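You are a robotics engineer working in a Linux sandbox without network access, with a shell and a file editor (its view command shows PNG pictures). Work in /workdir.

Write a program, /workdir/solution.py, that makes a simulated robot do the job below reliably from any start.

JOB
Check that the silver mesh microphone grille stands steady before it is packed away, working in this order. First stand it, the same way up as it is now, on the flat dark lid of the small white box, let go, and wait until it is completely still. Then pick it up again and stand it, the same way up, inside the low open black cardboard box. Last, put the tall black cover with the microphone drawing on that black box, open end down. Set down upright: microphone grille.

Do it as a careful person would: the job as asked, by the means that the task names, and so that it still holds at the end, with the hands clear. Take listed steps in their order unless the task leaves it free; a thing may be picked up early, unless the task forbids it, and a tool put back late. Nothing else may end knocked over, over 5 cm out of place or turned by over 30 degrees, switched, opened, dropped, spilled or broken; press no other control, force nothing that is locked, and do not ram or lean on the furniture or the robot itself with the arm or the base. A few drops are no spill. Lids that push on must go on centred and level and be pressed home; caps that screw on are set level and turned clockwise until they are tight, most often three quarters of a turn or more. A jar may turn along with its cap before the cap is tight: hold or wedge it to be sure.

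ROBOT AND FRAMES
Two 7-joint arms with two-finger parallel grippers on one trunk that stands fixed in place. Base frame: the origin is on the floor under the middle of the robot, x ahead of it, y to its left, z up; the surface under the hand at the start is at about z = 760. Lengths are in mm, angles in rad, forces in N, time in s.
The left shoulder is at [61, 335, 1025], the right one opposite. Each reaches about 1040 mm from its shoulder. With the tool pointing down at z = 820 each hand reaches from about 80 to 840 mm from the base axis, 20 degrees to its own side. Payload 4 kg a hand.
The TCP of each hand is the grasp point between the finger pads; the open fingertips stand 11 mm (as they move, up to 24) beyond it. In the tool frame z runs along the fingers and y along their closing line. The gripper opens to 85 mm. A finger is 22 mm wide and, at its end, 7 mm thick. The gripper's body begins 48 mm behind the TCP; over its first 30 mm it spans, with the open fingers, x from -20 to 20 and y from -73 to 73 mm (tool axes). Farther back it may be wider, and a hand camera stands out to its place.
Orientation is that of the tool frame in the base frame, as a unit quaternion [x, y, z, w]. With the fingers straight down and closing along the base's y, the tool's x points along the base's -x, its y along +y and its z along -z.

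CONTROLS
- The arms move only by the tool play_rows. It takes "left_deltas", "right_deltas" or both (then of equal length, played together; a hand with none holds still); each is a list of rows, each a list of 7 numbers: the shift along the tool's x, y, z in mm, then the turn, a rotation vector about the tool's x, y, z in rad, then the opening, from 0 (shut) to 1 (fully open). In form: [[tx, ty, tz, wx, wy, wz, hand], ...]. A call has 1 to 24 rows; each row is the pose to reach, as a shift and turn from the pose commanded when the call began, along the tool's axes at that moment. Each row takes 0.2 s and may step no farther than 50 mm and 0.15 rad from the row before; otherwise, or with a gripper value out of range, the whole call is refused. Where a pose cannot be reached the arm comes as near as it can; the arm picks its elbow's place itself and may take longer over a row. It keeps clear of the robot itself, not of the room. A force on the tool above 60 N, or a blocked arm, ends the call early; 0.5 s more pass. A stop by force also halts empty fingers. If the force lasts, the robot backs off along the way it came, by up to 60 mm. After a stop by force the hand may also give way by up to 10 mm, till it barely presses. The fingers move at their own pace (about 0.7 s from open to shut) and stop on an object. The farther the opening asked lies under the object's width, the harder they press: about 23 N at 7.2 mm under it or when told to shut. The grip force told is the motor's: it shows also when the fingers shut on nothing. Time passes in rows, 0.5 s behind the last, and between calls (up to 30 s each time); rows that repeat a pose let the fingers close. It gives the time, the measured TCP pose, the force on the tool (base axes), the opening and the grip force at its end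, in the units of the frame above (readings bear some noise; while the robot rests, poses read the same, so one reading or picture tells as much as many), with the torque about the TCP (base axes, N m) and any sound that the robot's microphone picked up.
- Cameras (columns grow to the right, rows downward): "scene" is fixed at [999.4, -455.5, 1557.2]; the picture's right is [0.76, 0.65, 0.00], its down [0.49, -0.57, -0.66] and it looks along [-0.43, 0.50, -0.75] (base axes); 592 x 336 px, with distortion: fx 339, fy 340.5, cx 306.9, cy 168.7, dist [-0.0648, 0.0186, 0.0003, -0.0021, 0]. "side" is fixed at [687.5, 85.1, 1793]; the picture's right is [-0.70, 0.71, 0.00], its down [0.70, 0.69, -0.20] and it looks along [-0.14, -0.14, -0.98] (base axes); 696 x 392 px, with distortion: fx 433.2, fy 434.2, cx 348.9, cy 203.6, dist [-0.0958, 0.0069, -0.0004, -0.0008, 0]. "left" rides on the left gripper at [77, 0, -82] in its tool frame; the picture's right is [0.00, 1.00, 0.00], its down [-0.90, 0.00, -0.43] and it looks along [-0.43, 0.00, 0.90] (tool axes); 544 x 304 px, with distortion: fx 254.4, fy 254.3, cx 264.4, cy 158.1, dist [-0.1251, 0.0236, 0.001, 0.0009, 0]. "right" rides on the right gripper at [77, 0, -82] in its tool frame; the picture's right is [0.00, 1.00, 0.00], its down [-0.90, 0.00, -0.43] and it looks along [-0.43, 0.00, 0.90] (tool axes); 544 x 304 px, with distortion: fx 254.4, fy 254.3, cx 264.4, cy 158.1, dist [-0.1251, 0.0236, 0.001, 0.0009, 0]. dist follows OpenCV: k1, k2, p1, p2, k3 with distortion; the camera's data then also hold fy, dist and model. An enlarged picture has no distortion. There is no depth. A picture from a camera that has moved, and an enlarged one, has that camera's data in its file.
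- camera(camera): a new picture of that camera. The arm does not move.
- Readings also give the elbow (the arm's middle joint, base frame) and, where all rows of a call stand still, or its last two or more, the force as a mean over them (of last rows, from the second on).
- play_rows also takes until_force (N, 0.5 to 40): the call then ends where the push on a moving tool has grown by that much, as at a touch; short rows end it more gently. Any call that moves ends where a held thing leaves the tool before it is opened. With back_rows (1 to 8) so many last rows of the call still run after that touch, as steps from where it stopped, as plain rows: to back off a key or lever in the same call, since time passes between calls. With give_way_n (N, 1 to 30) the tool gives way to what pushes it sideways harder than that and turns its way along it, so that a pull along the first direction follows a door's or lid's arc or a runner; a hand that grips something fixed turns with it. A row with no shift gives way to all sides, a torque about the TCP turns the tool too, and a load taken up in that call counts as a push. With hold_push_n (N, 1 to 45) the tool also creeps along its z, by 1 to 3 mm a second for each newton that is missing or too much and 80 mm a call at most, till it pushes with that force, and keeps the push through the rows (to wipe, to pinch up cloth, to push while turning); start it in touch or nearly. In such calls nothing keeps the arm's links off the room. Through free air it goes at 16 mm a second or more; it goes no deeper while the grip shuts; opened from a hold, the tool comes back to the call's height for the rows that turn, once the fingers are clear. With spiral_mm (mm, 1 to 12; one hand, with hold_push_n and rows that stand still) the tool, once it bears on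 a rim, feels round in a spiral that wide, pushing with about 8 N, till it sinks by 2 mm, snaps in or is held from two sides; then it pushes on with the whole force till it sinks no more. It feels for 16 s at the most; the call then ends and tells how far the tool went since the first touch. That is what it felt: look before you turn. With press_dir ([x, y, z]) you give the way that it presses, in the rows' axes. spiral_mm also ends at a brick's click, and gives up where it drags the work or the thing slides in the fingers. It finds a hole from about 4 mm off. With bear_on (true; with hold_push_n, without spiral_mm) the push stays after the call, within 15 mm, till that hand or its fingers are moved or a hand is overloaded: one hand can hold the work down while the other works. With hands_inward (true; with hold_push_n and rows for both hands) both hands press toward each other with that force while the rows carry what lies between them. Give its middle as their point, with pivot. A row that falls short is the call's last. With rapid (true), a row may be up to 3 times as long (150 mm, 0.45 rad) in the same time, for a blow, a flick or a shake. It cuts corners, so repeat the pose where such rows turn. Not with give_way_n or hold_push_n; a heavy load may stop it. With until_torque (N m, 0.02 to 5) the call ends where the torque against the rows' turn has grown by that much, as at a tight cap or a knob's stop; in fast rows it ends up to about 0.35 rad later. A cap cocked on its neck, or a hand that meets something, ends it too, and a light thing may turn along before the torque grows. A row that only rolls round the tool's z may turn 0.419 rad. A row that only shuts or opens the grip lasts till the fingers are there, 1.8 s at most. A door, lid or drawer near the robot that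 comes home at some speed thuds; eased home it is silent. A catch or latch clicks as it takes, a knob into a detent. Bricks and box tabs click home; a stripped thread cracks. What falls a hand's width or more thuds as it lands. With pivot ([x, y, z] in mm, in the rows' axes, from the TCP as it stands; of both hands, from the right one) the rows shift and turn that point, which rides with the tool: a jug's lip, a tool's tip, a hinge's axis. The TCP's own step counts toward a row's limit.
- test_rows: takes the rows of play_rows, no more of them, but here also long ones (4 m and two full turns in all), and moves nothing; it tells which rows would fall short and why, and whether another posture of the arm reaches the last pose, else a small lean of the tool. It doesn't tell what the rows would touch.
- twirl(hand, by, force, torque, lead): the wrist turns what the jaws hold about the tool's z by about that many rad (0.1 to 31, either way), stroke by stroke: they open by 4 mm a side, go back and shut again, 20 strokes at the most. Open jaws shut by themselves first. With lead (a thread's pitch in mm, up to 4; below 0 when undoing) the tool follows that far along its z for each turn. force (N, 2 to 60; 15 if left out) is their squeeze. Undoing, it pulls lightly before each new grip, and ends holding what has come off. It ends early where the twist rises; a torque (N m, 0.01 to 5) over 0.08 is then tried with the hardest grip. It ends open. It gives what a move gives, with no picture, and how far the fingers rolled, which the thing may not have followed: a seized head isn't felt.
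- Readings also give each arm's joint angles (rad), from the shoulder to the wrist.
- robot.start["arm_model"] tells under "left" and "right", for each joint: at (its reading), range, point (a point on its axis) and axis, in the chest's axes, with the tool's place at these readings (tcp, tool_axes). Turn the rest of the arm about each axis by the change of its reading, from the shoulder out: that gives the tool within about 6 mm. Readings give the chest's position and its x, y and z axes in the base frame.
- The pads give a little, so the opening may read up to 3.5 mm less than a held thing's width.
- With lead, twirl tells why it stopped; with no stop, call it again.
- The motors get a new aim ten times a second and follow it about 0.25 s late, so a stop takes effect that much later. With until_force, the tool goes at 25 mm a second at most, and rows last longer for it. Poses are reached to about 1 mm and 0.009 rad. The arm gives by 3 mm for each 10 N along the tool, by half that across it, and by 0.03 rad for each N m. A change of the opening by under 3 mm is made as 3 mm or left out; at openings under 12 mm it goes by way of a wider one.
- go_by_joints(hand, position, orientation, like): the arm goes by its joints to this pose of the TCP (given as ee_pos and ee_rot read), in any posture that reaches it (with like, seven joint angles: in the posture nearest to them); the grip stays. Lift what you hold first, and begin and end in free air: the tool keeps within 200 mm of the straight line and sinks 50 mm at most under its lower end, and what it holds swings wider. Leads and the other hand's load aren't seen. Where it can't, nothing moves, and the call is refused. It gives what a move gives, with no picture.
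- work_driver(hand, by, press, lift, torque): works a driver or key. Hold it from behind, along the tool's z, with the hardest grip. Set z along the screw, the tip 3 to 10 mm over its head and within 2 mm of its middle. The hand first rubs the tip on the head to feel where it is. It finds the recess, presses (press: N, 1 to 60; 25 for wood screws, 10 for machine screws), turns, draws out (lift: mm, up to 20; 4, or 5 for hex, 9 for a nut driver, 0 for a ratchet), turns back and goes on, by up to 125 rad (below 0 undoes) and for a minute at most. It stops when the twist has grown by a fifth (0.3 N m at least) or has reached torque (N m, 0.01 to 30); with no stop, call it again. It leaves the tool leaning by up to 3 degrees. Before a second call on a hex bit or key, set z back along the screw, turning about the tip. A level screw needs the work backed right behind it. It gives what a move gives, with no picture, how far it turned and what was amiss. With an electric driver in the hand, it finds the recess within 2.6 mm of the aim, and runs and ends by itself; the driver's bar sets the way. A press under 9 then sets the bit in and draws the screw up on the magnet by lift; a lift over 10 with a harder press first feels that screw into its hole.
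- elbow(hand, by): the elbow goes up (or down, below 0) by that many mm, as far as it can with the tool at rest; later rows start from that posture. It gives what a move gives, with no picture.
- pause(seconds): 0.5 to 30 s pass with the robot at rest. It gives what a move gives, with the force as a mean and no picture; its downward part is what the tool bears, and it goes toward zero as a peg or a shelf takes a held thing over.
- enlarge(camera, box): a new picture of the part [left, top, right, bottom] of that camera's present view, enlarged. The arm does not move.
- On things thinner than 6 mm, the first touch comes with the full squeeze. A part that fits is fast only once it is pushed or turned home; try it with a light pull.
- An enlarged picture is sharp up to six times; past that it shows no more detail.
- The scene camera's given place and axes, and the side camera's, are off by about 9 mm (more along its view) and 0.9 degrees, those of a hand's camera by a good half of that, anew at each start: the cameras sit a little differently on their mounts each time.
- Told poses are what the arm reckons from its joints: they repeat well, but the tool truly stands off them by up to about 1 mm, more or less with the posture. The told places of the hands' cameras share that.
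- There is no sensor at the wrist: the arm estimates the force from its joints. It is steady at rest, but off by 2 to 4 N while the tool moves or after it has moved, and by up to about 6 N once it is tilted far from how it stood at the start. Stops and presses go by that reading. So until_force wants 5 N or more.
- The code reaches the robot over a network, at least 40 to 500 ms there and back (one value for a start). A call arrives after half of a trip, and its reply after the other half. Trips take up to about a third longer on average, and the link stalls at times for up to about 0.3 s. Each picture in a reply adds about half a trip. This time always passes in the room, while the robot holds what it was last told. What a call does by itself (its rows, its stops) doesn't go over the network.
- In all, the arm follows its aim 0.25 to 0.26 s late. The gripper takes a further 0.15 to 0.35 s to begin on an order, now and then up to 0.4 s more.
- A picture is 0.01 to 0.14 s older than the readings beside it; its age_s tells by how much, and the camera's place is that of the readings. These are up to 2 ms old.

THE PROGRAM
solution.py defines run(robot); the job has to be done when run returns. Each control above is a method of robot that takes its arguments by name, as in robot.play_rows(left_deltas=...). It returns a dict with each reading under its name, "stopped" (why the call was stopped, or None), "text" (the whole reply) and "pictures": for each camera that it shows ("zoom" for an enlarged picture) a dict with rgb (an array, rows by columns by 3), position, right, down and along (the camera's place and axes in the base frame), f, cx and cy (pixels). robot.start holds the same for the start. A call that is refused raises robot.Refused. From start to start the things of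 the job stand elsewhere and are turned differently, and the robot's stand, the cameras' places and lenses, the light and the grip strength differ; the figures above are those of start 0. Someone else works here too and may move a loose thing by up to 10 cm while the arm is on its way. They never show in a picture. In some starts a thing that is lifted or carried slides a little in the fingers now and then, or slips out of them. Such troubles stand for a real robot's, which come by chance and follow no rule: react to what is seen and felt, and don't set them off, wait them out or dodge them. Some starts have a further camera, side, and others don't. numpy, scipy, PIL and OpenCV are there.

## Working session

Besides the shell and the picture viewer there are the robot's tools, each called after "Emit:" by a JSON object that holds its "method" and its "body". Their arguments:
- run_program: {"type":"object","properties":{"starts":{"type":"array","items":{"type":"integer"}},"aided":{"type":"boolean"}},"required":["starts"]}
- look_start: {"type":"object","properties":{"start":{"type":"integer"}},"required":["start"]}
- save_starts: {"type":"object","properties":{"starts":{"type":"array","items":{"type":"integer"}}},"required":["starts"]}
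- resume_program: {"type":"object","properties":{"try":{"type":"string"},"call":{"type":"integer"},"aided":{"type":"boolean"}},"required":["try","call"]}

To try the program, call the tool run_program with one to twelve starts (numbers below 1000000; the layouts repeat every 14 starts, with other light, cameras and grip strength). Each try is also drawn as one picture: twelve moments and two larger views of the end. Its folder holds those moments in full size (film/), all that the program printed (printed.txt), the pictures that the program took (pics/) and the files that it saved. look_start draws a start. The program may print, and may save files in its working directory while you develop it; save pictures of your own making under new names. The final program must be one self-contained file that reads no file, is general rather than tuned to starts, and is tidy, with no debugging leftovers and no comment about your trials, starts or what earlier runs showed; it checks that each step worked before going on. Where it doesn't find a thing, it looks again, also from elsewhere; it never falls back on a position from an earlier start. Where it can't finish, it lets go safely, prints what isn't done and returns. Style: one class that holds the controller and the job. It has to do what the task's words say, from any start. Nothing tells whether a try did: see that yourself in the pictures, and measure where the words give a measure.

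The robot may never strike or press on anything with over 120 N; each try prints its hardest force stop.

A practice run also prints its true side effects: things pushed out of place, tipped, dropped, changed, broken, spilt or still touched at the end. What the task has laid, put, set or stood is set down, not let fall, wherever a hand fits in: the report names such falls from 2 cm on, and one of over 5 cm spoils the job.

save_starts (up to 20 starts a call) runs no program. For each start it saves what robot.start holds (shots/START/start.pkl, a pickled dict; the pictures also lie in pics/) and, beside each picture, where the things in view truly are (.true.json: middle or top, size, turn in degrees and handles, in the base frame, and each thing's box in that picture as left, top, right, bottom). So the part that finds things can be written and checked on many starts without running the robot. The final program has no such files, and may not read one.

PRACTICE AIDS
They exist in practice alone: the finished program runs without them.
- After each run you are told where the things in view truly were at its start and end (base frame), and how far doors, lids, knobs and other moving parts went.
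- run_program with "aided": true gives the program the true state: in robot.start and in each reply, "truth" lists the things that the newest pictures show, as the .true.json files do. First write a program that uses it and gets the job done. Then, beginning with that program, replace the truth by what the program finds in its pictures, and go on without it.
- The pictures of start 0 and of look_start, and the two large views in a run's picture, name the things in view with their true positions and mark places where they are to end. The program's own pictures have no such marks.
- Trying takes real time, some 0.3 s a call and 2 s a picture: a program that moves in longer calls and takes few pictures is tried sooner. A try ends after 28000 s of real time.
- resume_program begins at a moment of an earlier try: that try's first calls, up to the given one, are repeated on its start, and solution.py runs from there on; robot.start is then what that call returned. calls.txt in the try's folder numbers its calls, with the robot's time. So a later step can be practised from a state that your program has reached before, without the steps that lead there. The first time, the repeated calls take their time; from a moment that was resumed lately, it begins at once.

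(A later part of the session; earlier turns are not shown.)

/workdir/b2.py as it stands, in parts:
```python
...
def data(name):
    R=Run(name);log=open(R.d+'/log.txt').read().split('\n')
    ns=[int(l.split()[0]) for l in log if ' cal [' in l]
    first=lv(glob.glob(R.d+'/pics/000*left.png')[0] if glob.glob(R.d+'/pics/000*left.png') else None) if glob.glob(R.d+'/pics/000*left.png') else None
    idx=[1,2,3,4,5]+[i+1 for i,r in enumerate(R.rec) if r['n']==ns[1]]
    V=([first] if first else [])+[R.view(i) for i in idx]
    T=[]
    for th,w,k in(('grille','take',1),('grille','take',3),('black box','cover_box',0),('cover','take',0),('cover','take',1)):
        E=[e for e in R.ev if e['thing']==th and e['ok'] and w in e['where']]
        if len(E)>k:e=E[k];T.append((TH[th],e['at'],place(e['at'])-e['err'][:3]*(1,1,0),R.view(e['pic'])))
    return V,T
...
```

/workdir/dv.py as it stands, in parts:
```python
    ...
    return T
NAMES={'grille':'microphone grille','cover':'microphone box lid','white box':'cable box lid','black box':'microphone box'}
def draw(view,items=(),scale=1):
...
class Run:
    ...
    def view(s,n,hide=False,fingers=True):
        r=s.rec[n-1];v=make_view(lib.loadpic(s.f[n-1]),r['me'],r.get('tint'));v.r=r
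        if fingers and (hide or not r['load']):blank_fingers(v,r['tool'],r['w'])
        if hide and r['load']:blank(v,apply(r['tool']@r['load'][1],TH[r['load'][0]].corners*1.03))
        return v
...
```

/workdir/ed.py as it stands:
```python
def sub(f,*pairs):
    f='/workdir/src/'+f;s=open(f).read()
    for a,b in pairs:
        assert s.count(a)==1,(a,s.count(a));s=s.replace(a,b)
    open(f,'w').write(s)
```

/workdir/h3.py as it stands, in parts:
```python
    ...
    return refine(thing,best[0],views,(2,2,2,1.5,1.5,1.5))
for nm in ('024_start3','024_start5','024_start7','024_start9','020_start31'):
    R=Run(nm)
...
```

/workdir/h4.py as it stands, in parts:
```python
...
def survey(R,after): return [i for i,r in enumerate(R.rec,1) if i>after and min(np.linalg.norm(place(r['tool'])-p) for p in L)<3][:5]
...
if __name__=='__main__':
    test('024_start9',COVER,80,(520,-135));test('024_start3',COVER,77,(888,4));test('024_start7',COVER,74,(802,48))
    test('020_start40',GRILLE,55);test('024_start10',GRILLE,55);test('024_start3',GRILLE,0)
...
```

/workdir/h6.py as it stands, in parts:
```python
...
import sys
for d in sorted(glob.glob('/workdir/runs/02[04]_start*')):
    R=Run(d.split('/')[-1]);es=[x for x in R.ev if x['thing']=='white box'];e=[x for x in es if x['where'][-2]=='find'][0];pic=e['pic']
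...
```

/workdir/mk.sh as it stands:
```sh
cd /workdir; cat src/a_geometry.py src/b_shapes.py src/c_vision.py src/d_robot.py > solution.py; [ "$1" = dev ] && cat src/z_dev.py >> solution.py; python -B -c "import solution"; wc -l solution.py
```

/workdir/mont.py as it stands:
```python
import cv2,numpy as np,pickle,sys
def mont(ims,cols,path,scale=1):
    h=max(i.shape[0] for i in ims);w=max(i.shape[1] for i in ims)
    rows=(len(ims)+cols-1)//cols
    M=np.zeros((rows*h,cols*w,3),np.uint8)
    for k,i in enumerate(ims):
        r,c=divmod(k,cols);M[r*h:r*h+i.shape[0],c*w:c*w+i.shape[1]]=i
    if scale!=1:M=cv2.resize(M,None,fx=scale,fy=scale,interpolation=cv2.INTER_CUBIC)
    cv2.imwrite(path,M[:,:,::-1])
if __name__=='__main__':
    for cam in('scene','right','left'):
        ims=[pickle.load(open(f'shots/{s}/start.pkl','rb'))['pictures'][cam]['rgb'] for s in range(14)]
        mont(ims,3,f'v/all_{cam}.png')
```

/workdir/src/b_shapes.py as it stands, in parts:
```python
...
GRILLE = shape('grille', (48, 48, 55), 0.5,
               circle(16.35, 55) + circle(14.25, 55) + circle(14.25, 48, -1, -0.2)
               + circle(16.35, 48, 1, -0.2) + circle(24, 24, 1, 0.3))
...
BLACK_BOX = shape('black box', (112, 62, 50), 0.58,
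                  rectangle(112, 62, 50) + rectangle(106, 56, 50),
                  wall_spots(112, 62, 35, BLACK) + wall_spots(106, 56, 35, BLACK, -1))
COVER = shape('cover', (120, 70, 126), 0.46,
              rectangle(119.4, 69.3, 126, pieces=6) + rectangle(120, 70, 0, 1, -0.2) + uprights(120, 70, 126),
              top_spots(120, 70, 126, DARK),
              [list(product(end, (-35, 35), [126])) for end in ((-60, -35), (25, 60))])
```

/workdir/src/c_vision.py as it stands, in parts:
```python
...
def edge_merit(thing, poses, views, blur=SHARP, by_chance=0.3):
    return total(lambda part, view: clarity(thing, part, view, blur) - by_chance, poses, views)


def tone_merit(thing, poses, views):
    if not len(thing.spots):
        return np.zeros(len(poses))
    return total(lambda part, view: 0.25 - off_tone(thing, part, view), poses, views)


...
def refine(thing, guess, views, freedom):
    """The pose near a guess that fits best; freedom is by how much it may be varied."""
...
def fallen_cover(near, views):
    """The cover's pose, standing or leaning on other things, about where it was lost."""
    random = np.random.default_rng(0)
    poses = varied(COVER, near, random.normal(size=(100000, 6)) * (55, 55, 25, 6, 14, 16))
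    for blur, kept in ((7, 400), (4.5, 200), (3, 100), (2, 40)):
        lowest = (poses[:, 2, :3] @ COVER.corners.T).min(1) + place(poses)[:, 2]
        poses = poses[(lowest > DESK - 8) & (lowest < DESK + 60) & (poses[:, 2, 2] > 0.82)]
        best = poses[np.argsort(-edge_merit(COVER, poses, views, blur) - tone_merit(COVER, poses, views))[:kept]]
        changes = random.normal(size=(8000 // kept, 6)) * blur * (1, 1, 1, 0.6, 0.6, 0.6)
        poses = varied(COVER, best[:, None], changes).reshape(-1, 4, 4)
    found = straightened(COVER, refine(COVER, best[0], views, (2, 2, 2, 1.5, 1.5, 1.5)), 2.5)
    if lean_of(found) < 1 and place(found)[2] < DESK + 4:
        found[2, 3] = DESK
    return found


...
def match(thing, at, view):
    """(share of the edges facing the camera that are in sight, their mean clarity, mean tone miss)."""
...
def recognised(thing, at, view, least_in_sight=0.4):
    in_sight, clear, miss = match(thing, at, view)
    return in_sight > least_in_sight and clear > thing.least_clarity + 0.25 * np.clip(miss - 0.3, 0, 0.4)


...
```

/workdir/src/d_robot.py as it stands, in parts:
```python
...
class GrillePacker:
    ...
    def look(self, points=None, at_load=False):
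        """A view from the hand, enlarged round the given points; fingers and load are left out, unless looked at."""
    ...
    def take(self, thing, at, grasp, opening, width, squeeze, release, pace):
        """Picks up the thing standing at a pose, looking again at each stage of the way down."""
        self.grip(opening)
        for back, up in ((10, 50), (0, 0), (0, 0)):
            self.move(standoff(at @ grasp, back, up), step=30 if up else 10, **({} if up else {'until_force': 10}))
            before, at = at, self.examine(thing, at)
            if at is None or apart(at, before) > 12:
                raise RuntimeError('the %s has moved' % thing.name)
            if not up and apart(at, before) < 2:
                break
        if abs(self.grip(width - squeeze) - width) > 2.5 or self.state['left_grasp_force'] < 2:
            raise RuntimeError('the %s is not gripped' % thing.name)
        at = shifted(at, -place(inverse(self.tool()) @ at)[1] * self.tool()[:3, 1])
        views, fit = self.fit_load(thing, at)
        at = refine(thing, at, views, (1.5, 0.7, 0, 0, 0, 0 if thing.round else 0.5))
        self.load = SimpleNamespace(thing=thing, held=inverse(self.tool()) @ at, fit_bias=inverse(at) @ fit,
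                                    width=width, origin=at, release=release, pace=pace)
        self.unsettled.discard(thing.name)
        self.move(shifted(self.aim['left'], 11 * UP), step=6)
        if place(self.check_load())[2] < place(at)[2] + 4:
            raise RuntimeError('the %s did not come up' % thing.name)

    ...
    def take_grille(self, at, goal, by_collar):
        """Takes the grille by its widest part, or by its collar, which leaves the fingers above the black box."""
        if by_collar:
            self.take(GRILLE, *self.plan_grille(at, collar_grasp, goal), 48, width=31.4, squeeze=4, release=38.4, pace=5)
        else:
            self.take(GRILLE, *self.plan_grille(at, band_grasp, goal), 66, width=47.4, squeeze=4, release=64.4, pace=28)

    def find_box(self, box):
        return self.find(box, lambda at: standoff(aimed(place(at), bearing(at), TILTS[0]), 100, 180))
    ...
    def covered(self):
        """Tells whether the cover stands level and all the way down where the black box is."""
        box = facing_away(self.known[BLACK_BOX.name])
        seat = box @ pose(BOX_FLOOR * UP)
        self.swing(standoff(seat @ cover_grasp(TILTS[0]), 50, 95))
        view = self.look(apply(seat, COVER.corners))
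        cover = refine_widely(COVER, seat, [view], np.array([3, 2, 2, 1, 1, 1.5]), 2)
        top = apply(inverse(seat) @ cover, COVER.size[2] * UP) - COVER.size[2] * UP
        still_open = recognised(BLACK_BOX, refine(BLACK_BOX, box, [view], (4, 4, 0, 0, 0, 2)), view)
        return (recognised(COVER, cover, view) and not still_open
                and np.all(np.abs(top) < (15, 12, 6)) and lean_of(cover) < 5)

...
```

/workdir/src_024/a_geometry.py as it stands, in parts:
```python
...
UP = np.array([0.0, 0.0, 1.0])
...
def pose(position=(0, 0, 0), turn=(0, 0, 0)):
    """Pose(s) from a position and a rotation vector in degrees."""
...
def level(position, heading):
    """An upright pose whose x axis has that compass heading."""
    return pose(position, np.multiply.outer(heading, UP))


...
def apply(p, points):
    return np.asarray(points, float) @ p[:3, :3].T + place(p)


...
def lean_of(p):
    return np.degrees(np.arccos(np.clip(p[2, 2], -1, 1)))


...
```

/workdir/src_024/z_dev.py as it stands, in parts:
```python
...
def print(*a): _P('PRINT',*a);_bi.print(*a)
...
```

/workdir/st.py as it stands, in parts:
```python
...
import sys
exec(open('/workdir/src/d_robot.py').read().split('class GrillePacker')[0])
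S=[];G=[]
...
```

```bash
cd /workdir; cat > h7.py <<'EOF'
from dv import *
from h4 import survey
R=Run('025_start12');look=survey(R,66);print(look);views=[R.view(i) for i in look]
t=R.rec[look[-1]-1]['T']['microphone box lid'];print(t)
f=fallen_cover(level((800,96,785),-25),views);print(apply(f,63*UP)-t['centre'],lean_of(f),edge_merit(COVER,f[None],views),tone_merit(COVER,f[None],views))
best=None
for s in (1,-1):
    g=level(t['centre'],-25)@pose((0,0,0),(0,10*s,0))@pose((0,0,-63));g=refine(COVER,g,views,(2,2,2,1.5,1.5,1.5))
    m=edge_merit(COVER,g[None],views)[0];print(apply(g,63*UP)-t['centre'],lean_of(g),m,tone_merit(COVER,g[None],views),[edge_merit(COVER,np.array([g,f]),views,b) for b in(7,4.5,3)],[round(float(match(COVER,g,v)[1]),2) for v in views])
    if best is None or m>best[0]:best=m,g
mont([cv2.resize(draw(v,[(COVER,best[1]),(COVER,f)]),(640,360)) for v in (views[0],views[1],views[3],views[4])],2,'v/a.png')
EOF
python h7.py
```

```text
[69, 70, 71, 72, 73]
{'name': 'microphone box lid', 'centre': [786.0, 109.0, 862.0], 'size': [71.0, 122.0, 126.0], 'yaw': -114.0, 'tilt': 10, 'foot_top_z': [789.0, 935.0]}
[-21.86 -62.57 -34.51] 12.69084321658966 [4.12] [8.25]
[ 5.71 -5.21  0.8 ] 4.200436173713945 4.4597025 [-2.92] [array([23.47, 30.47], dtype=float32), array([20.26, 23.59], dtype=float32), array([14.27, 16.1 ], dtype=float32)] [0.33, 0.4, 0.0, 0.32, 0.37]
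[-0.41 -1.78 -1.02] 11.137887592140709 24.45467 [-2.66] [array([30.43, 30.47], dtype=float32), array([29.46, 22.01], dtype=float32), array([29.33, 16.1 ], dtype=float32)] [0.57, 0.57, 0.0, 0.57, 0.58]
```

View /workdir/v/a.png

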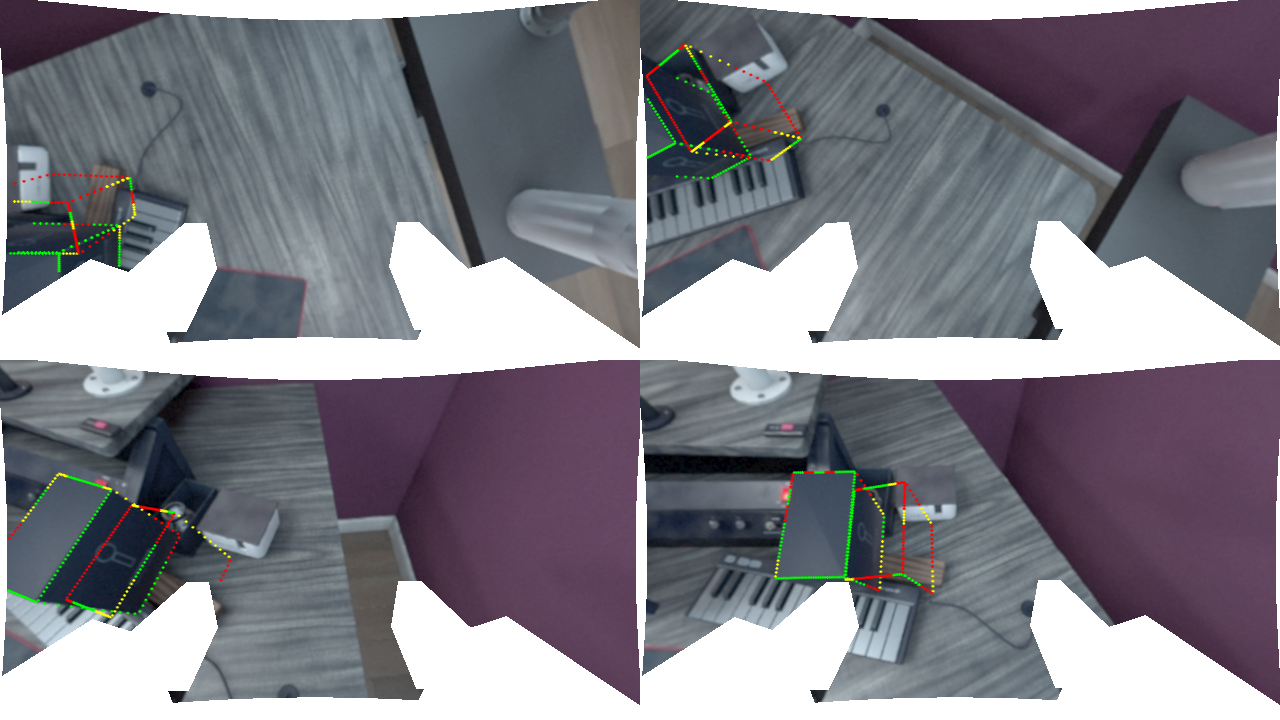

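```bash
cd /workdir; python - <<'EOF'
from ed import sub
sub('c_vision.py',("views, blur) - tone_merit(COVER, poses, views))[:kept]]","views, blur))[:kept]]"),("((7, 400), (4.5, 200), (3, 100), (2, 40))","((6, 800), (4, 400), (3, 100), (2, 40))"))
sub('d_robot.py',('''        still_open = recognised(BLACK_BOX, refine(BLACK_BOX, box, [view], (4, 4, 0, 0, 0, 2)), view)
''','''        open_box = refine(BLACK_BOX, box, [view], (4, 4, 0, 0, 0, 2))
        still_open = match(BLACK_BOX, open_box, view)[1] > match(COVER, cover, view)[1] - 0.15
'''))
EOF
cat > h7.py <<'EOF'
from dv import *
from h4 import survey
for nm,after,lost,h in (('025_start12',66,(800,96),-25),('024_start3',77,(888,4),-25),('024_start5',77,(888,4),-25),('024_start7',74,(802,48),-25),('024_start9',80,(490,-135),-115),('025_start6',66,(890,-46),-25)):
    R=Run(nm);look=survey(R,after);views=[R.view(i) for i in look];t=R.rec[look[-1]-1]['T']['microphone box lid']
    for d in (0,20,-25):
        f=fallen_cover(level((lost[0]+d,lost[1]-d,785),h+d/4),views);print(nm,apply(f,63*UP)-t['centre'],'%.0f/%d'%(lean_of(f),t['tilt']),edge_merit(COVER,f[None],views),end='; ')
    print()
EOF
python h7.py
```

```text
025_start12 [-0.4  -1.75 -1.02] 11/10 [24.46]; 025_start12 [-0.38 -1.79 -1.06] 11/10 [24.47]; 025_start12 [-0.4 -1.8 -1. ] 11/10 [24.47]; 
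024_start3 [ 0.51 -0.79 -1.39] 24/23 [30.73]; 024_start3 [ 0.44 -0.84 -1.25] 24/23 [30.74]; 024_start3 [ 0.5  -0.83 -1.34] 24/23 [30.73]; 
024_start5 [-0.27 -0.33 -1.03] 25/25 [32.98]; 024_start5 [-0.25 -0.33 -1.05] 25/25 [32.95]; 024_start5 [-0.26 -0.33 -1.04] 25/25 [32.97]; 
024_start7 [ 0.07  0.42 -1.91] 11/10 [28.77]; 024_start7 [ 0.07  0.4  -1.92] 11/10 [28.78]; 024_start7 [ 0.13  0.41 -1.96] 11/10 [28.78]; 
024_start9 [-0.83  0.11  0.  ] 0/0 [32.74]; 024_start9 [-0.82  0.11  0.  ] 0/0 [32.71]; 024_start9 [-0.81  0.1   0.  ] 0/0 [32.82]; 
025_start6 [-19.81  34.23 -11.41] 16/81 [13.87]; 025_start6 [-32.22  69.43 -12.56] 13/81 [11.69]; 025_start6 [-78.56   3.29 -23.  ] 0/81 [-2.25]; 
```

```bash
cd /workdir; python - <<'EOF'
from ed import sub
sub('d_robot.py',("        self.unsettled.discard(thing.name)\n",""),
("release=64.4, pace=28)\n","release=64.4, pace=28)\n        self.unsettled.discard(GRILLE.name)\n"))
EOF
cat > sm.py <<'EOF'
# sm.py PREFIX : one line per run: setbacks, moves, final truth
import glob,sys,re
for d in sorted(glob.glob('/workdir/runs/'+sys.argv[1]+'*'),key=lambda p:int(p.split('start')[-1])):
    L=open(d+'/log.txt').read().split('\n')
    print(d.split('/')[-1],[re.sub(r'\s+',' ',l)[:100] for l in L if 'PRINT' in l and 'Done:' not in l or 'MOVED' in l],'NOT',sum('NOT' in l for l in L))
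EOF
sh mk.sh dev
```

```text
1050 solution.py
```

Emit:
{"method": "run_program", "body": {"starts": [42,43,44,45,46,47,48,49,50,51,52,53], "aided": true}}

```text
start 42: the program ran to its end; ended at 304 s after 188 calls; force stops 0; side effects: none; picture: runs/026_start42/film.png
truly, at the start (base frame, mm): microphone grille middle [462.0, 9.0, 787.0], turned -81.0 degrees; cable box lid middle [868.0, -88.0, 807.0], turned -112.0 degrees; microphone box top [893.0, 5.0, 764.0], turned -115.0 degrees; microphone box lid middle [480.0, -93.0, 823.0], turned -113.0 degrees; microphone box middle [893.0, 5.0, 785.0], turned -115.0 degrees; music keyboard cord middle [621.0, -87.0, 768.0]; earphone case lid middle [430.0, 450.0, 779.0], turned to -0.0 degrees (shut 0.0, open 120.0); earphone case middle [430.0, 450.0, 766.0], turned -90.0 degrees; top c piano key middle [662.0, 46.0, 783.0], turned to -0.0 degrees (shut 0.0, open 4.0); high b piano key middle [671.0, 63.0, 783.0], turned to -0.0 degrees (shut 0.0, open 4.0); high a piano key middle [681.0, 83.0, 783.0], turned to -0.0 degrees (shut 0.0, open 4.0); high g piano key middle [693.0, 100.0, 783.0], turned to -0.0 degrees (shut 0.0, open 4.0); mouse pad middle [653.0, 334.0, 761.0], turned -118.0 degrees; high f piano key middle [709.0, 114.0, 783.0], turned to -0.0 degrees (shut 0.0, open 4.0); high a sharp piano key middle [697.0, 58.0, 787.0], turned to -0.0 degrees (shut 0.0, open 4.0); high e piano key middle [720.0, 129.0, 783.0], turned to -0.0 degrees (shut 0.0, open 4.0)
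truly, at the end (base frame, mm): microphone grille middle [881.0, 12.0, 793.0], turned -20.0 degrees; cable box lid middle [868.0, -88.0, 807.0], turned -112.0 degrees; microphone box top [893.0, 5.0, 764.0], turned -115.0 degrees; microphone box lid middle [480.0, -93.0, 823.0], turned -113.0 degrees; microphone box middle [893.0, 5.0, 785.0], turned -115.0 degrees; high a piano key middle [681.0, 83.0, 783.0], turned to -0.0 degrees (shut 0.0, open 4.0); high g piano key middle [693.0, 100.0, 783.0], turned to -0.0 degrees (shut 0.0, open 4.0); high b piano key middle [671.0, 63.0, 783.0], turned to -0.0 degrees (shut 0.0, open 4.0); high a sharp piano key middle [697.0, 58.0, 787.0], turned to -0.0 degrees (shut 0.0, open 4.0); top c piano key middle [662.0, 46.0, 783.0], turned to -0.0 degrees (shut 0.0, open 4.0); high g sharp piano key middle [710.0, 75.0, 787.0], turned to -0.0 degrees (shut 0.0, open 4.0); high f piano key middle [709.0, 114.0, 783.0], turned to -0.0 degrees (shut 0.0, open 4.0); high f sharp piano key middle [722.0, 91.0, 787.0], turned to -0.0 degrees (shut 0.0, open 4.0); high e piano key middle [720.0, 129.0, 783.0], turned to -0.0 degrees (shut 0.0, open 4.0); high d piano key middle [730.0, 149.0, 783.0], turned to -0.0 degrees (shut 0.0, open 4.0); high d sharp piano key middle [746.0, 124.0, 787.0], turned to -0.0 degrees (shut 0.0, open 4.0)
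truly, parts that move: earphone case lid turns from 0 (shut) to 120 (open) degrees: -0 at the start, -0 to -0 on the way, -0 at the end; top c piano key turns from 0 (shut) to 4 (open) degrees: -0 at the start, -0 to -0 on the way, -0 at the end; high b piano key turns from 0 (shut) to 4 (open) degrees: -0 at the start, -0 to -0 on the way, -0 at the end; high a piano key turns from 0 (shut) to 4 (open) degrees: -0 at the start, -0 to -0 on the way, -0 at the end; high g piano key turns from 0 (shut) to 4 (open) degrees: -0 at the start, -0 to -0 on the way, -0 at the end; high f piano key turns from 0 (shut) to 4 (open) degrees: -0 at the start, -0 to -0 on the way, -0 at the end; high a sharp piano key turns from 0 (shut) to 4 (open) degrees: -0 at the start, -0 to -0 on the way, -0 at the end; high e piano key turns from 0 (shut) to 4 (open) degrees: -0 at the start, -0 to -0 on the way, -0 at the end
Setback: the hand did not get up: stopped in row 5 (left hand): the held thing left the tool; the commanded pose is now the measured one
Setback: the hand did not get through: stopped in row 18 (left hand): the held thing left the tool; the commanded pose is now the measured one
Setback: the place is out of safe reach
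Setback: the place is out of safe reach
Setback: the place is out of safe reach
Setback: the place is out of safe reach
Not done: standing the grille in the black box; putting the cover on the black box

start 43: the program ran to its end; ended at 245 s after 176 calls; force stops 0; side effects: none; picture: runs/026_start43/film.png
truly, at the start (base frame, mm): microphone grille middle [332.0, 6.0, 787.0], turned 163.0 degrees; cable box lid middle [868.0, -137.0, 807.0], turned -112.0 degrees; microphone box top [893.0, -45.0, 764.0], turned -115.0 degrees; microphone box lid middle [488.0, -244.0, 823.0], turned -22.0 degrees; microphone box middle [893.0, -45.0, 785.0], turned -115.0 degrees; high a piano key middle [681.0, 33.0, 783.0], turned to -0.0 degrees (shut 0.0, open 4.0); high g piano key middle [693.0, 50.0, 783.0], turned to -0.0 degrees (shut 0.0, open 4.0); high b piano key middle [671.0, 14.0, 783.0], turned to -0.0 degrees (shut 0.0, open 4.0); high f piano key middle [709.0, 65.0, 783.0], turned to -0.0 degrees (shut 0.0, open 4.0); top c piano key middle [662.0, -4.0, 783.0], turned to -0.0 degrees (shut 0.0, open 4.0); high e piano key middle [720.0, 79.0, 783.0], turned to -0.0 degrees (shut 0.0, open 4.0); high d piano key middle [730.0, 99.0, 783.0], turned to -0.0 degrees (shut 0.0, open 4.0); high a sharp piano key middle [697.0, 8.0, 787.0], turned to -0.0 degrees (shut 0.0, open 4.0); high g sharp piano key middle [710.0, 25.0, 787.0], turned to -0.0 degrees (shut 0.0, open 4.0); mouse pad middle [653.0, 284.0, 761.0], turned -118.0 degrees; high f sharp piano key middle [722.0, 41.0, 787.0], turned to -0.0 degrees (shut 0.0, open 4.0)
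truly, at the end (base frame, mm): microphone grille middle [882.0, -35.0, 791.0], turned -134.0 degrees; cable box lid middle [868.0, -138.0, 807.0], turned -112.0 degrees; microphone box top [895.0, -42.0, 764.0], turned -115.0 degrees; microphone box lid middle [896.0, -42.0, 827.0], turned 65.0 degrees; microphone box middle [895.0, -42.0, 785.0], turned -115.0 degrees; high a piano key middle [681.0, 33.0, 783.0], turned to -0.0 degrees (shut 0.0, open 4.0); high g piano key middle [693.0, 50.0, 783.0], turned to -0.0 degrees (shut 0.0, open 4.0); high b piano key middle [671.0, 14.0, 783.0], turned to -0.0 degrees (shut 0.0, open 4.0); high a sharp piano key middle [697.0, 8.0, 787.0], turned to -0.0 degrees (shut 0.0, open 4.0); high g sharp piano key middle [710.0, 25.0, 787.0], turned to -0.0 degrees (shut 0.0, open 4.0); top c piano key middle [662.0, -4.0, 783.0], turned to -0.0 degrees (shut 0.0, open 4.0); high f piano key middle [709.0, 65.0, 783.0], turned to -0.0 degrees (shut 0.0, open 4.0); high f sharp piano key middle [722.0, 41.0, 787.0], turned to -0.0 degrees (shut 0.0, open 4.0); high e piano key middle [720.0, 79.0, 783.0], turned to -0.0 degrees (shut 0.0, open 4.0); high d piano key middle [730.0, 99.0, 783.0], turned to -0.0 degrees (shut 0.0, open 4.0); high d sharp piano key middle [746.0, 74.0, 787.0], turned to -0.0 degrees (shut 0.0, open 4.0)
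truly, parts that move: high a piano key turns from 0 (shut) to 4 (open) degrees: -0 at the start, -0 to -0 on the way, -0 at the end; high g piano key turns from 0 (shut) to 4 (open) degrees: -0 at the start, -0 to -0 on the way, -0 at the end; high b piano key turns from 0 (shut) to 4 (open) degrees: -0 at the start, -0 to -0 on the way, -0 at the end; high f piano key turns from 0 (shut) to 4 (open) degrees: -0 at the start, -0 to -0 on the way, -0 at the end; top c piano key turns from 0 (shut) to 4 (open) degrees: -0 at the start, -0 to -0 on the way, -0 at the end; high e piano key turns from 0 (shut) to 4 (open) degrees: -0 at the start, -0 to -0 on the way, -0 at the end; high d piano key turns from 0 (shut) to 4 (open) degrees: -0 at the start, -0 to -0 on the way, -0 at the end; high a sharp piano key turns from 0 (shut) to 4 (open) degrees: -0 at the start, -0 to -0 on the way, -0 at the end
Done: the grille stood steady and is packed under its cover.

start 44: the program ran to its end; ended at 260 s after 165 calls; force stops 0; side effects: none; picture: runs/026_start44/film.png
truly, at the start (base frame, mm): microphone grille middle [247.0, 193.0, 787.0], turned 7.0 degrees; cable box lid middle [868.0, -87.0, 807.0], turned -112.0 degrees; microphone box top [893.0, 5.0, 764.0], turned -115.0 degrees; microphone box lid middle [496.0, -96.0, 823.0], turned 71.0 degrees; microphone box middle [893.0, 5.0, 785.0], turned -115.0 degrees; music keyboard cord middle [621.0, -87.0, 768.0]; top c piano key middle [662.0, 46.0, 783.0], turned to -0.0 degrees (shut 0.0, open 4.0); high b piano key middle [671.0, 64.0, 783.0], turned to -0.0 degrees (shut 0.0, open 4.0); high a piano key middle [681.0, 83.0, 783.0], turned to -0.0 degrees (shut 0.0,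 open 4.0); high g piano key middle [693.0, 100.0, 783.0], turned to -0.0 degrees (shut 0.0, open 4.0); sticky note middle [834.0, 302.0, 1002.0], turned -112.0 degrees; earphone case lid middle [430.0, 450.0, 779.0], turned to -0.0 degrees (shut 0.0, open 120.0)
truly, at the end (base frame, mm): microphone grille middle [883.0, 15.0, 791.0], turned 80.0 degrees; cable box lid middle [868.0, -88.0, 807.0], turned -112.0 degrees; microphone box top [896.0, 7.0, 764.0], turned -115.0 degrees; microphone box lid middle [896.0, 8.0, 827.0], turned 65.0 degrees; microphone box middle [896.0, 7.0, 785.0], turned -115.0 degrees; high a piano key middle [681.0, 83.0, 783.0], turned to -0.0 degrees (shut 0.0, open 4.0); high g piano key middle [693.0, 100.0, 783.0], turned to -0.0 degrees (shut 0.0, open 4.0); high b piano key middle [671.0, 64.0, 783.0], turned to -0.0 degrees (shut 0.0, open 4.0); high a sharp piano key middle [697.0, 58.0, 787.0], turned to -0.0 degrees (shut 0.0, open 4.0); high g sharp piano key middle [710.0, 75.0, 787.0], turned to -0.0 degrees (shut 0.0, open 4.0); top c piano key middle [662.0, 46.0, 783.0], turned to -0.0 degrees (shut 0.0, open 4.0); high f piano key middle [709.0, 115.0, 783.0], turned to -0.0 degrees (shut 0.0, open 4.0); high f sharp piano key middle [722.0, 91.0, 787.0], turned to -0.0 degrees (shut 0.0, open 4.0); high e piano key middle [720.0, 129.0, 783.0], turned to -0.0 degrees (shut 0.0, open 4.0); high d piano key middle [730.0, 149.0, 783.0], turned to -0.0 degrees (shut 0.0, open 4.0); high d sharp piano key middle [746.0, 124.0, 787.0], turned to -0.0 degrees (shut 0.0, open 4.0)
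truly, parts that move: top c piano key turns from 0 (shut) to 4 (open) degrees: -0 at the start, -0 to -0 on the way, -0 at the end; high b piano key turns from 0 (shut) to 4 (open) degrees: -0 at the start, -0 to -0 on the way, -0 at the end; high a piano key turns from 0 (shut) to 4 (open) degrees: -0 at the start, -0 to -0 on the way, -0 at the end; high g piano key turns from 0 (shut) to 4 (open) degrees: -0 at the start, -0 to -0 on the way, -0 at the end; earphone case lid turns from 0 (shut) to 120 (open) degrees: -0 at the start, -0 to -0 on the way, -0 at the end; high a sharp piano key turns from 0 (shut) to 4 (open) degrees: -0 at the start, -0 to -0 on the way, -0 at the end; high f piano key turns from 0 (shut) to 4 (open) degrees: -0 at the start, -0 to -0 on the way, -0 at the end; high g sharp piano key turns from 0 (shut) to 4 (open) degrees: -0 at the start, -0 to -0 on the way, -0 at the end
Done: the grille stood steady and is packed under its cover.

start 45: the program ran to its end; ended at 270 s after 171 calls; force stops 0; side effects: none; picture: runs/026_start45/film.png
truly, at the start (base frame, mm): microphone grille middle [526.0, 42.0, 787.0], turned -144.0 degrees; cable box lid middle [868.0, -87.0, 807.0], turned -112.0 degrees; microphone box top [893.0, 5.0, 764.0], turned -115.0 degrees; microphone box lid middle [483.0, -177.0, 823.0], turned 164.0 degrees; microphone box middle [893.0, 5.0, 785.0], turned -115.0 degrees; music keyboard cord middle [621.0, -87.0, 768.0]; earphone case lid middle [430.0, 450.0, 779.0], turned to -0.0 degrees (shut 0.0, open 120.0); top c piano key middle [662.0, 46.0, 783.0], turned to -0.0 degrees (shut 0.0, open 4.0); high b piano key middle [671.0, 64.0, 783.0], turned to -0.0 degrees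 (shut 0.0, open 4.0); high a piano key middle [681.0, 83.0, 783.0], turned to -0.0 degrees (shut 0.0, open 4.0); high g piano key middle [693.0, 100.0, 783.0], turned to -0.0 degrees (shut 0.0, open 4.0); earphone case middle [430.0, 450.0, 766.0], turned -90.0 degrees; high f piano key middle [709.0, 115.0, 783.0], turned to -0.0 degrees (shut 0.0, open 4.0); sticky note middle [834.0, 302.0, 1002.0], turned -112.0 degrees; high a sharp piano key middle [697.0, 58.0, 787.0], turned to -0.0 degrees (shut 0.0, open 4.0); mouse pad middle [653.0, 334.0, 761.0], turned -118.0 degrees
truly, at the end (base frame, mm): microphone grille middle [884.0, 14.0, 791.0], turned -169.0 degrees; cable box lid middle [868.0, -88.0, 807.0], turned -112.0 degrees; microphone box top [898.0, 6.0, 764.0], turned -116.0 degrees; microphone box lid middle [897.0, 6.0, 827.0], turned -115.0 degrees; microphone box middle [898.0, 6.0, 785.0], turned -116.0 degrees; high a piano key middle [681.0, 83.0, 783.0], turned to -0.0 degrees (shut 0.0, open 4.0); high g piano key middle [693.0, 100.0, 783.0], turned to -0.0 degrees (shut 0.0, open 4.0); high b piano key middle [671.0, 64.0, 783.0], turned to -0.0 degrees (shut 0.0, open 4.0); high a sharp piano key middle [697.0, 58.0, 787.0], turned to -0.0 degrees (shut 0.0, open 4.0); high g sharp piano key middle [710.0, 75.0, 787.0], turned to -0.0 degrees (shut 0.0, open 4.0); top c piano key middle [662.0, 46.0, 783.0], turned to -0.0 degrees (shut 0.0, open 4.0); high f piano key middle [709.0, 115.0, 783.0], turned to -0.0 degrees (shut 0.0, open 4.0); high f sharp piano key middle [722.0, 91.0, 787.0], turned to -0.0 degrees (shut 0.0, open 4.0); high e piano key middle [720.0, 129.0, 783.0], turned to -0.0 degrees (shut 0.0, open 4.0); high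 d piano key middle [730.0, 149.0, 783.0], turned to -0.0 degrees (shut 0.0, open 4.0); high d sharp piano key middle [746.0, 124.0, 787.0], turned to -0.0 degrees (shut 0.0, open 4.0)
truly, parts that move: earphone case lid turns from 0 (shut) to 120 (open) degrees: -0 at the start, -0 to -0 on the way, -0 at the end; top c piano key turns from 0 (shut) to 4 (open) degrees: -0 at the start, -0 to -0 on the way, -0 at the end; high b piano key turns from 0 (shut) to 4 (open) degrees: -0 at the start, -0 to -0 on the way, -0 at the end; high a piano key turns from 0 (shut) to 4 (open) degrees: -0 at the start, -0 to -0 on the way, -0 at the end; high g piano key turns from 0 (shut) to 4 (open) degrees: -0 at the start, -0 to -0 on the way, -0 at the end; high f piano key turns from 0 (shut) to 4 (open) degrees: -0 at the start, -0 to -0 on the way, -0 at the end; high a sharp piano key turns from 0 (shut) to 4 (open) degrees: -0 at the start, -0 to -0 on the way, -0 at the end; high e piano key turns from 0 (shut) to 4 (open) degrees: -0 at the start, -0 to -0 on the way, -0 at the end
Done: the grille stood steady and is packed under its cover.

start 46: the program ran to its end; ended at 420 s after 198 calls; force stops 0; side effects: none; picture: runs/026_start46/film.png
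truly, at the start (base frame, mm): microphone grille middle [356.0, 57.0, 787.0], turned -65.0 degrees; cable box lid middle [918.0, -138.0, 807.0], turned -112.0 degrees; microphone box top [943.0, -45.0, 764.0], turned -115.0 degrees; microphone box lid middle [543.0, -155.0, 823.0], turned 66.0 degrees; microphone box middle [943.0, -45.0, 785.0], turned -115.0 degrees; music keyboard cord middle [671.0, -137.0, 768.0]; earphone case lid middle [480.0, 400.0, 779.0], turned to -0.0 degrees (shut 0.0, open 120.0); earphone case middle [480.0, 400.0, 766.0], turned -90.0 degrees
truly, at the end (base frame, mm): microphone grille middle [946.0, -22.0, 791.0], turned 15.0 degrees; cable box lid middle [920.0, -178.0, 807.0], turned -111.0 degrees; microphone box top [959.0, -28.0, 764.0], turned -112.0 degrees; microphone box lid middle [951.0, -78.0, 842.0], turned 68.0 degrees; microphone box middle [959.0, -28.0, 785.0], turned -112.0 degrees; top c piano key middle [712.0, -4.0, 783.0], turned to -0.0 degrees (shut 0.0, open 4.0); high b piano key middle [721.0, 13.0, 783.0], turned to -0.0 degrees (shut 0.0, open 4.0); high a piano key middle [731.0, 33.0, 783.0], turned to -0.0 degrees (shut 0.0, open 4.0); high a sharp piano key middle [747.0, 8.0, 787.0], turned to -0.0 degrees (shut 0.0, open 4.0); high g piano key middle [743.0, 50.0, 783.0], turned to -0.0 degrees (shut 0.0, open 4.0); high g sharp piano key middle [760.0, 25.0, 787.0], turned to -0.0 degrees (shut 0.0, open 4.0); high f piano key middle [759.0, 64.0, 783.0], turned to -0.0 degrees (shut 0.0, open 4.0); high f sharp piano key middle [772.0, 41.0, 787.0], turned to -0.0 degrees (shut 0.0, open 4.0); high e piano key middle [770.0, 79.0, 783.0], turned to -0.0 degrees (shut 0.0, open 4.0);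 high d piano key middle [780.0, 99.0, 783.0], turned to -0.0 degrees (shut 0.0, open 4.0); high d sharp piano key middle [796.0, 74.0, 787.0], turned to -0.0 degrees (shut 0.0, open 4.0)
truly, parts that move: earphone case lid turns from 0 (shut) to 120 (open) degrees: -0 at the start, -0 to -0 on the way, -0 at the end; top c piano key turns from 0 (shut) to 4 (open) degrees: -0 at the start, -0 to -0 on the way, -0 at the end; high b piano key turns from 0 (shut) to 4 (open) degrees: -0 at the start, -0 to -0 on the way, -0 at the end; high a sharp piano key turns from 0 (shut) to 4 (open) degrees: -0 at the start, -0 to -0 on the way, -0 at the end; high a piano key turns from 0 (shut) to 4 (open) degrees: -0 at the start, -0 to -0 on the way, -0 at the end; high g sharp piano key turns from 0 (shut) to 4 (open) degrees: -0 at the start, -0 to -0 on the way, -0 at the end; high g piano key turns from 0 (shut) to 4 (open) degrees: -0 at the start, -0 to -0 on the way, -0 at the end; high f sharp piano key turns from 0 (shut) to 4 (open) degrees: -0 at the start, -0 to -0 on the way, -0 at the end
Setback: the hand did not get through: stopped in row 14 (left hand): the held thing left the tool; the commanded pose is now the measured one
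Setback: the place is out of safe reach
Setback: the place is out of safe reach
Setback: the place is out of safe reach
Setback: the place is out of safe reach
Not done: putting the cover on the black box

start 47: the program ran to its end; ended at 235 s after 164 calls; force stops 0; side effects: none; picture: runs/026_start47/film.png
truly, at the start (base frame, mm): microphone grille middle [298.0, 124.0, 787.0], turned 59.0 degrees; cable box lid middle [868.0, -88.0, 807.0], turned -112.0 degrees; microphone box top [893.0, 5.0, 764.0], turned -115.0 degrees; microphone box lid middle [474.0, -152.0, 823.0], turned 165.0 degrees; microphone box middle [893.0, 5.0, 785.0], turned -115.0 degrees; high a piano key middle [681.0, 83.0, 783.0], turned to -0.0 degrees (shut 0.0, open 4.0); high b piano key middle [671.0, 63.0, 783.0], turned to -0.0 degrees (shut 0.0, open 4.0); high g piano key middle [693.0, 100.0, 783.0], turned to -0.0 degrees (shut 0.0, open 4.0); top c piano key middle [662.0, 46.0, 783.0], turned to -0.0 degrees (shut 0.0, open 4.0); high f piano key middle [709.0, 114.0, 783.0], turned to -0.0 degrees (shut 0.0, open 4.0); high e piano key middle [720.0, 129.0, 783.0], turned to -0.0 degrees (shut 0.0, open 4.0); high a sharp piano key middle [697.0, 58.0, 787.0], turned to -0.0 degrees (shut 0.0, open 4.0); high g sharp piano key middle [710.0, 75.0, 787.0], turned to -0.0 degrees (shut 0.0, open 4.0); high d piano key middle [730.0, 149.0, 783.0], turned to -0.0 degrees (shut 0.0, open 4.0); high f sharp piano key middle [722.0, 91.0, 787.0], turned to -0.0 degrees (shut 0.0, open 4.0); sticky note middle [834.0, 301.0, 1002.0], turned -112.0 degrees
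truly, at the end (base frame, mm): microphone grille middle [884.0, 13.0, 791.0], turned 139.0 degrees; cable box lid middle [868.0, -88.0, 807.0], turned -112.0 degrees; microphone box top [897.0, 6.0, 764.0], turned -116.0 degrees; microphone box lid middle [897.0, 6.0, 827.0], turned -116.0 degrees; microphone box middle [897.0, 6.0, 785.0], turned -116.0 degrees; high a piano key middle [681.0, 83.0, 783.0], turned to -0.0 degrees (shut 0.0, open 4.0); high g piano key middle [693.0, 100.0, 783.0], turned to -0.0 degrees (shut 0.0, open 4.0); high b piano key middle [671.0, 63.0, 783.0], turned to -0.0 degrees (shut 0.0, open 4.0); high a sharp piano key middle [697.0, 58.0, 787.0], turned to -0.0 degrees (shut 0.0, open 4.0); high g sharp piano key middle [710.0, 75.0, 787.0], turned to -0.0 degrees (shut 0.0, open 4.0); high f piano key middle [709.0, 114.0, 783.0], turned to -0.0 degrees (shut 0.0, open 4.0); top c piano key middle [662.0, 46.0, 783.0], turned to -0.0 degrees (shut 0.0, open 4.0); high f sharp piano key middle [722.0, 91.0, 787.0], turned to -0.0 degrees (shut 0.0, open 4.0); high e piano key middle [720.0, 129.0, 783.0], turned to -0.0 degrees (shut 0.0, open 4.0); high d piano key middle [730.0, 149.0, 783.0], turned to -0.0 degrees (shut 0.0, open 4.0); high d sharp piano key middle [746.0, 124.0, 787.0], turned to -0.0 degrees (shut 0.0, open 4.0)
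truly, parts that move: high a piano key turns from 0 (shut) to 4 (open) degrees: -0 at the start, -0 to -0 on the way, -0 at the end; high b piano key turns from 0 (shut) to 4 (open) degrees: -0 at the start, -0 to -0 on the way, -0 at the end; high g piano key turns from 0 (shut) to 4 (open) degrees: -0 at the start, -0 to -0 on the way, -0 at the end; top c piano key turns from 0 (shut) to 4 (open) degrees: -0 at the start, -0 to -0 on the way, -0 at the end; high f piano key turns from 0 (shut) to 4 (open) degrees: -0 at the start, -0 to -0 on the way, -0 at the end; high e piano key turns from 0 (shut) to 4 (open) degrees: -0 at the start, -0 to -0 on the way, -0 at the end; high a sharp piano key turns from 0 (shut) to 4 (open) degrees: -0 at the start, -0 to -0 on the way, -0 at the end; high g sharp piano key turns from 0 (shut) to 4 (open) degrees: -0 at the start, -0 to -0 on the way, -0 at the end
Done: the grille stood steady and is packed under its cover.

start 48: the program ran to its end; ended at 217 s after 169 calls; force stops 0; side effects: none; picture: runs/026_start48/film.png
truly, at the start (base frame, mm): microphone grille middle [333.0, -107.0, 787.0], turned -171.0 degrees; cable box lid middle [868.0, -138.0, 807.0], turned -112.0 degrees; microphone box top [893.0, -45.0, 764.0], turned -115.0 degrees; microphone box lid middle [471.0, -168.0, 823.0], turned 78.0 degrees; microphone box middle [893.0, -45.0, 785.0], turned -115.0 degrees; music keyboard cord middle [621.0, -137.0, 768.0]; top c piano key middle [662.0, -4.0, 783.0], turned to -0.0 degrees (shut 0.0, open 4.0); high b piano key middle [671.0, 13.0, 783.0], turned to -0.0 degrees (shut 0.0, open 4.0)
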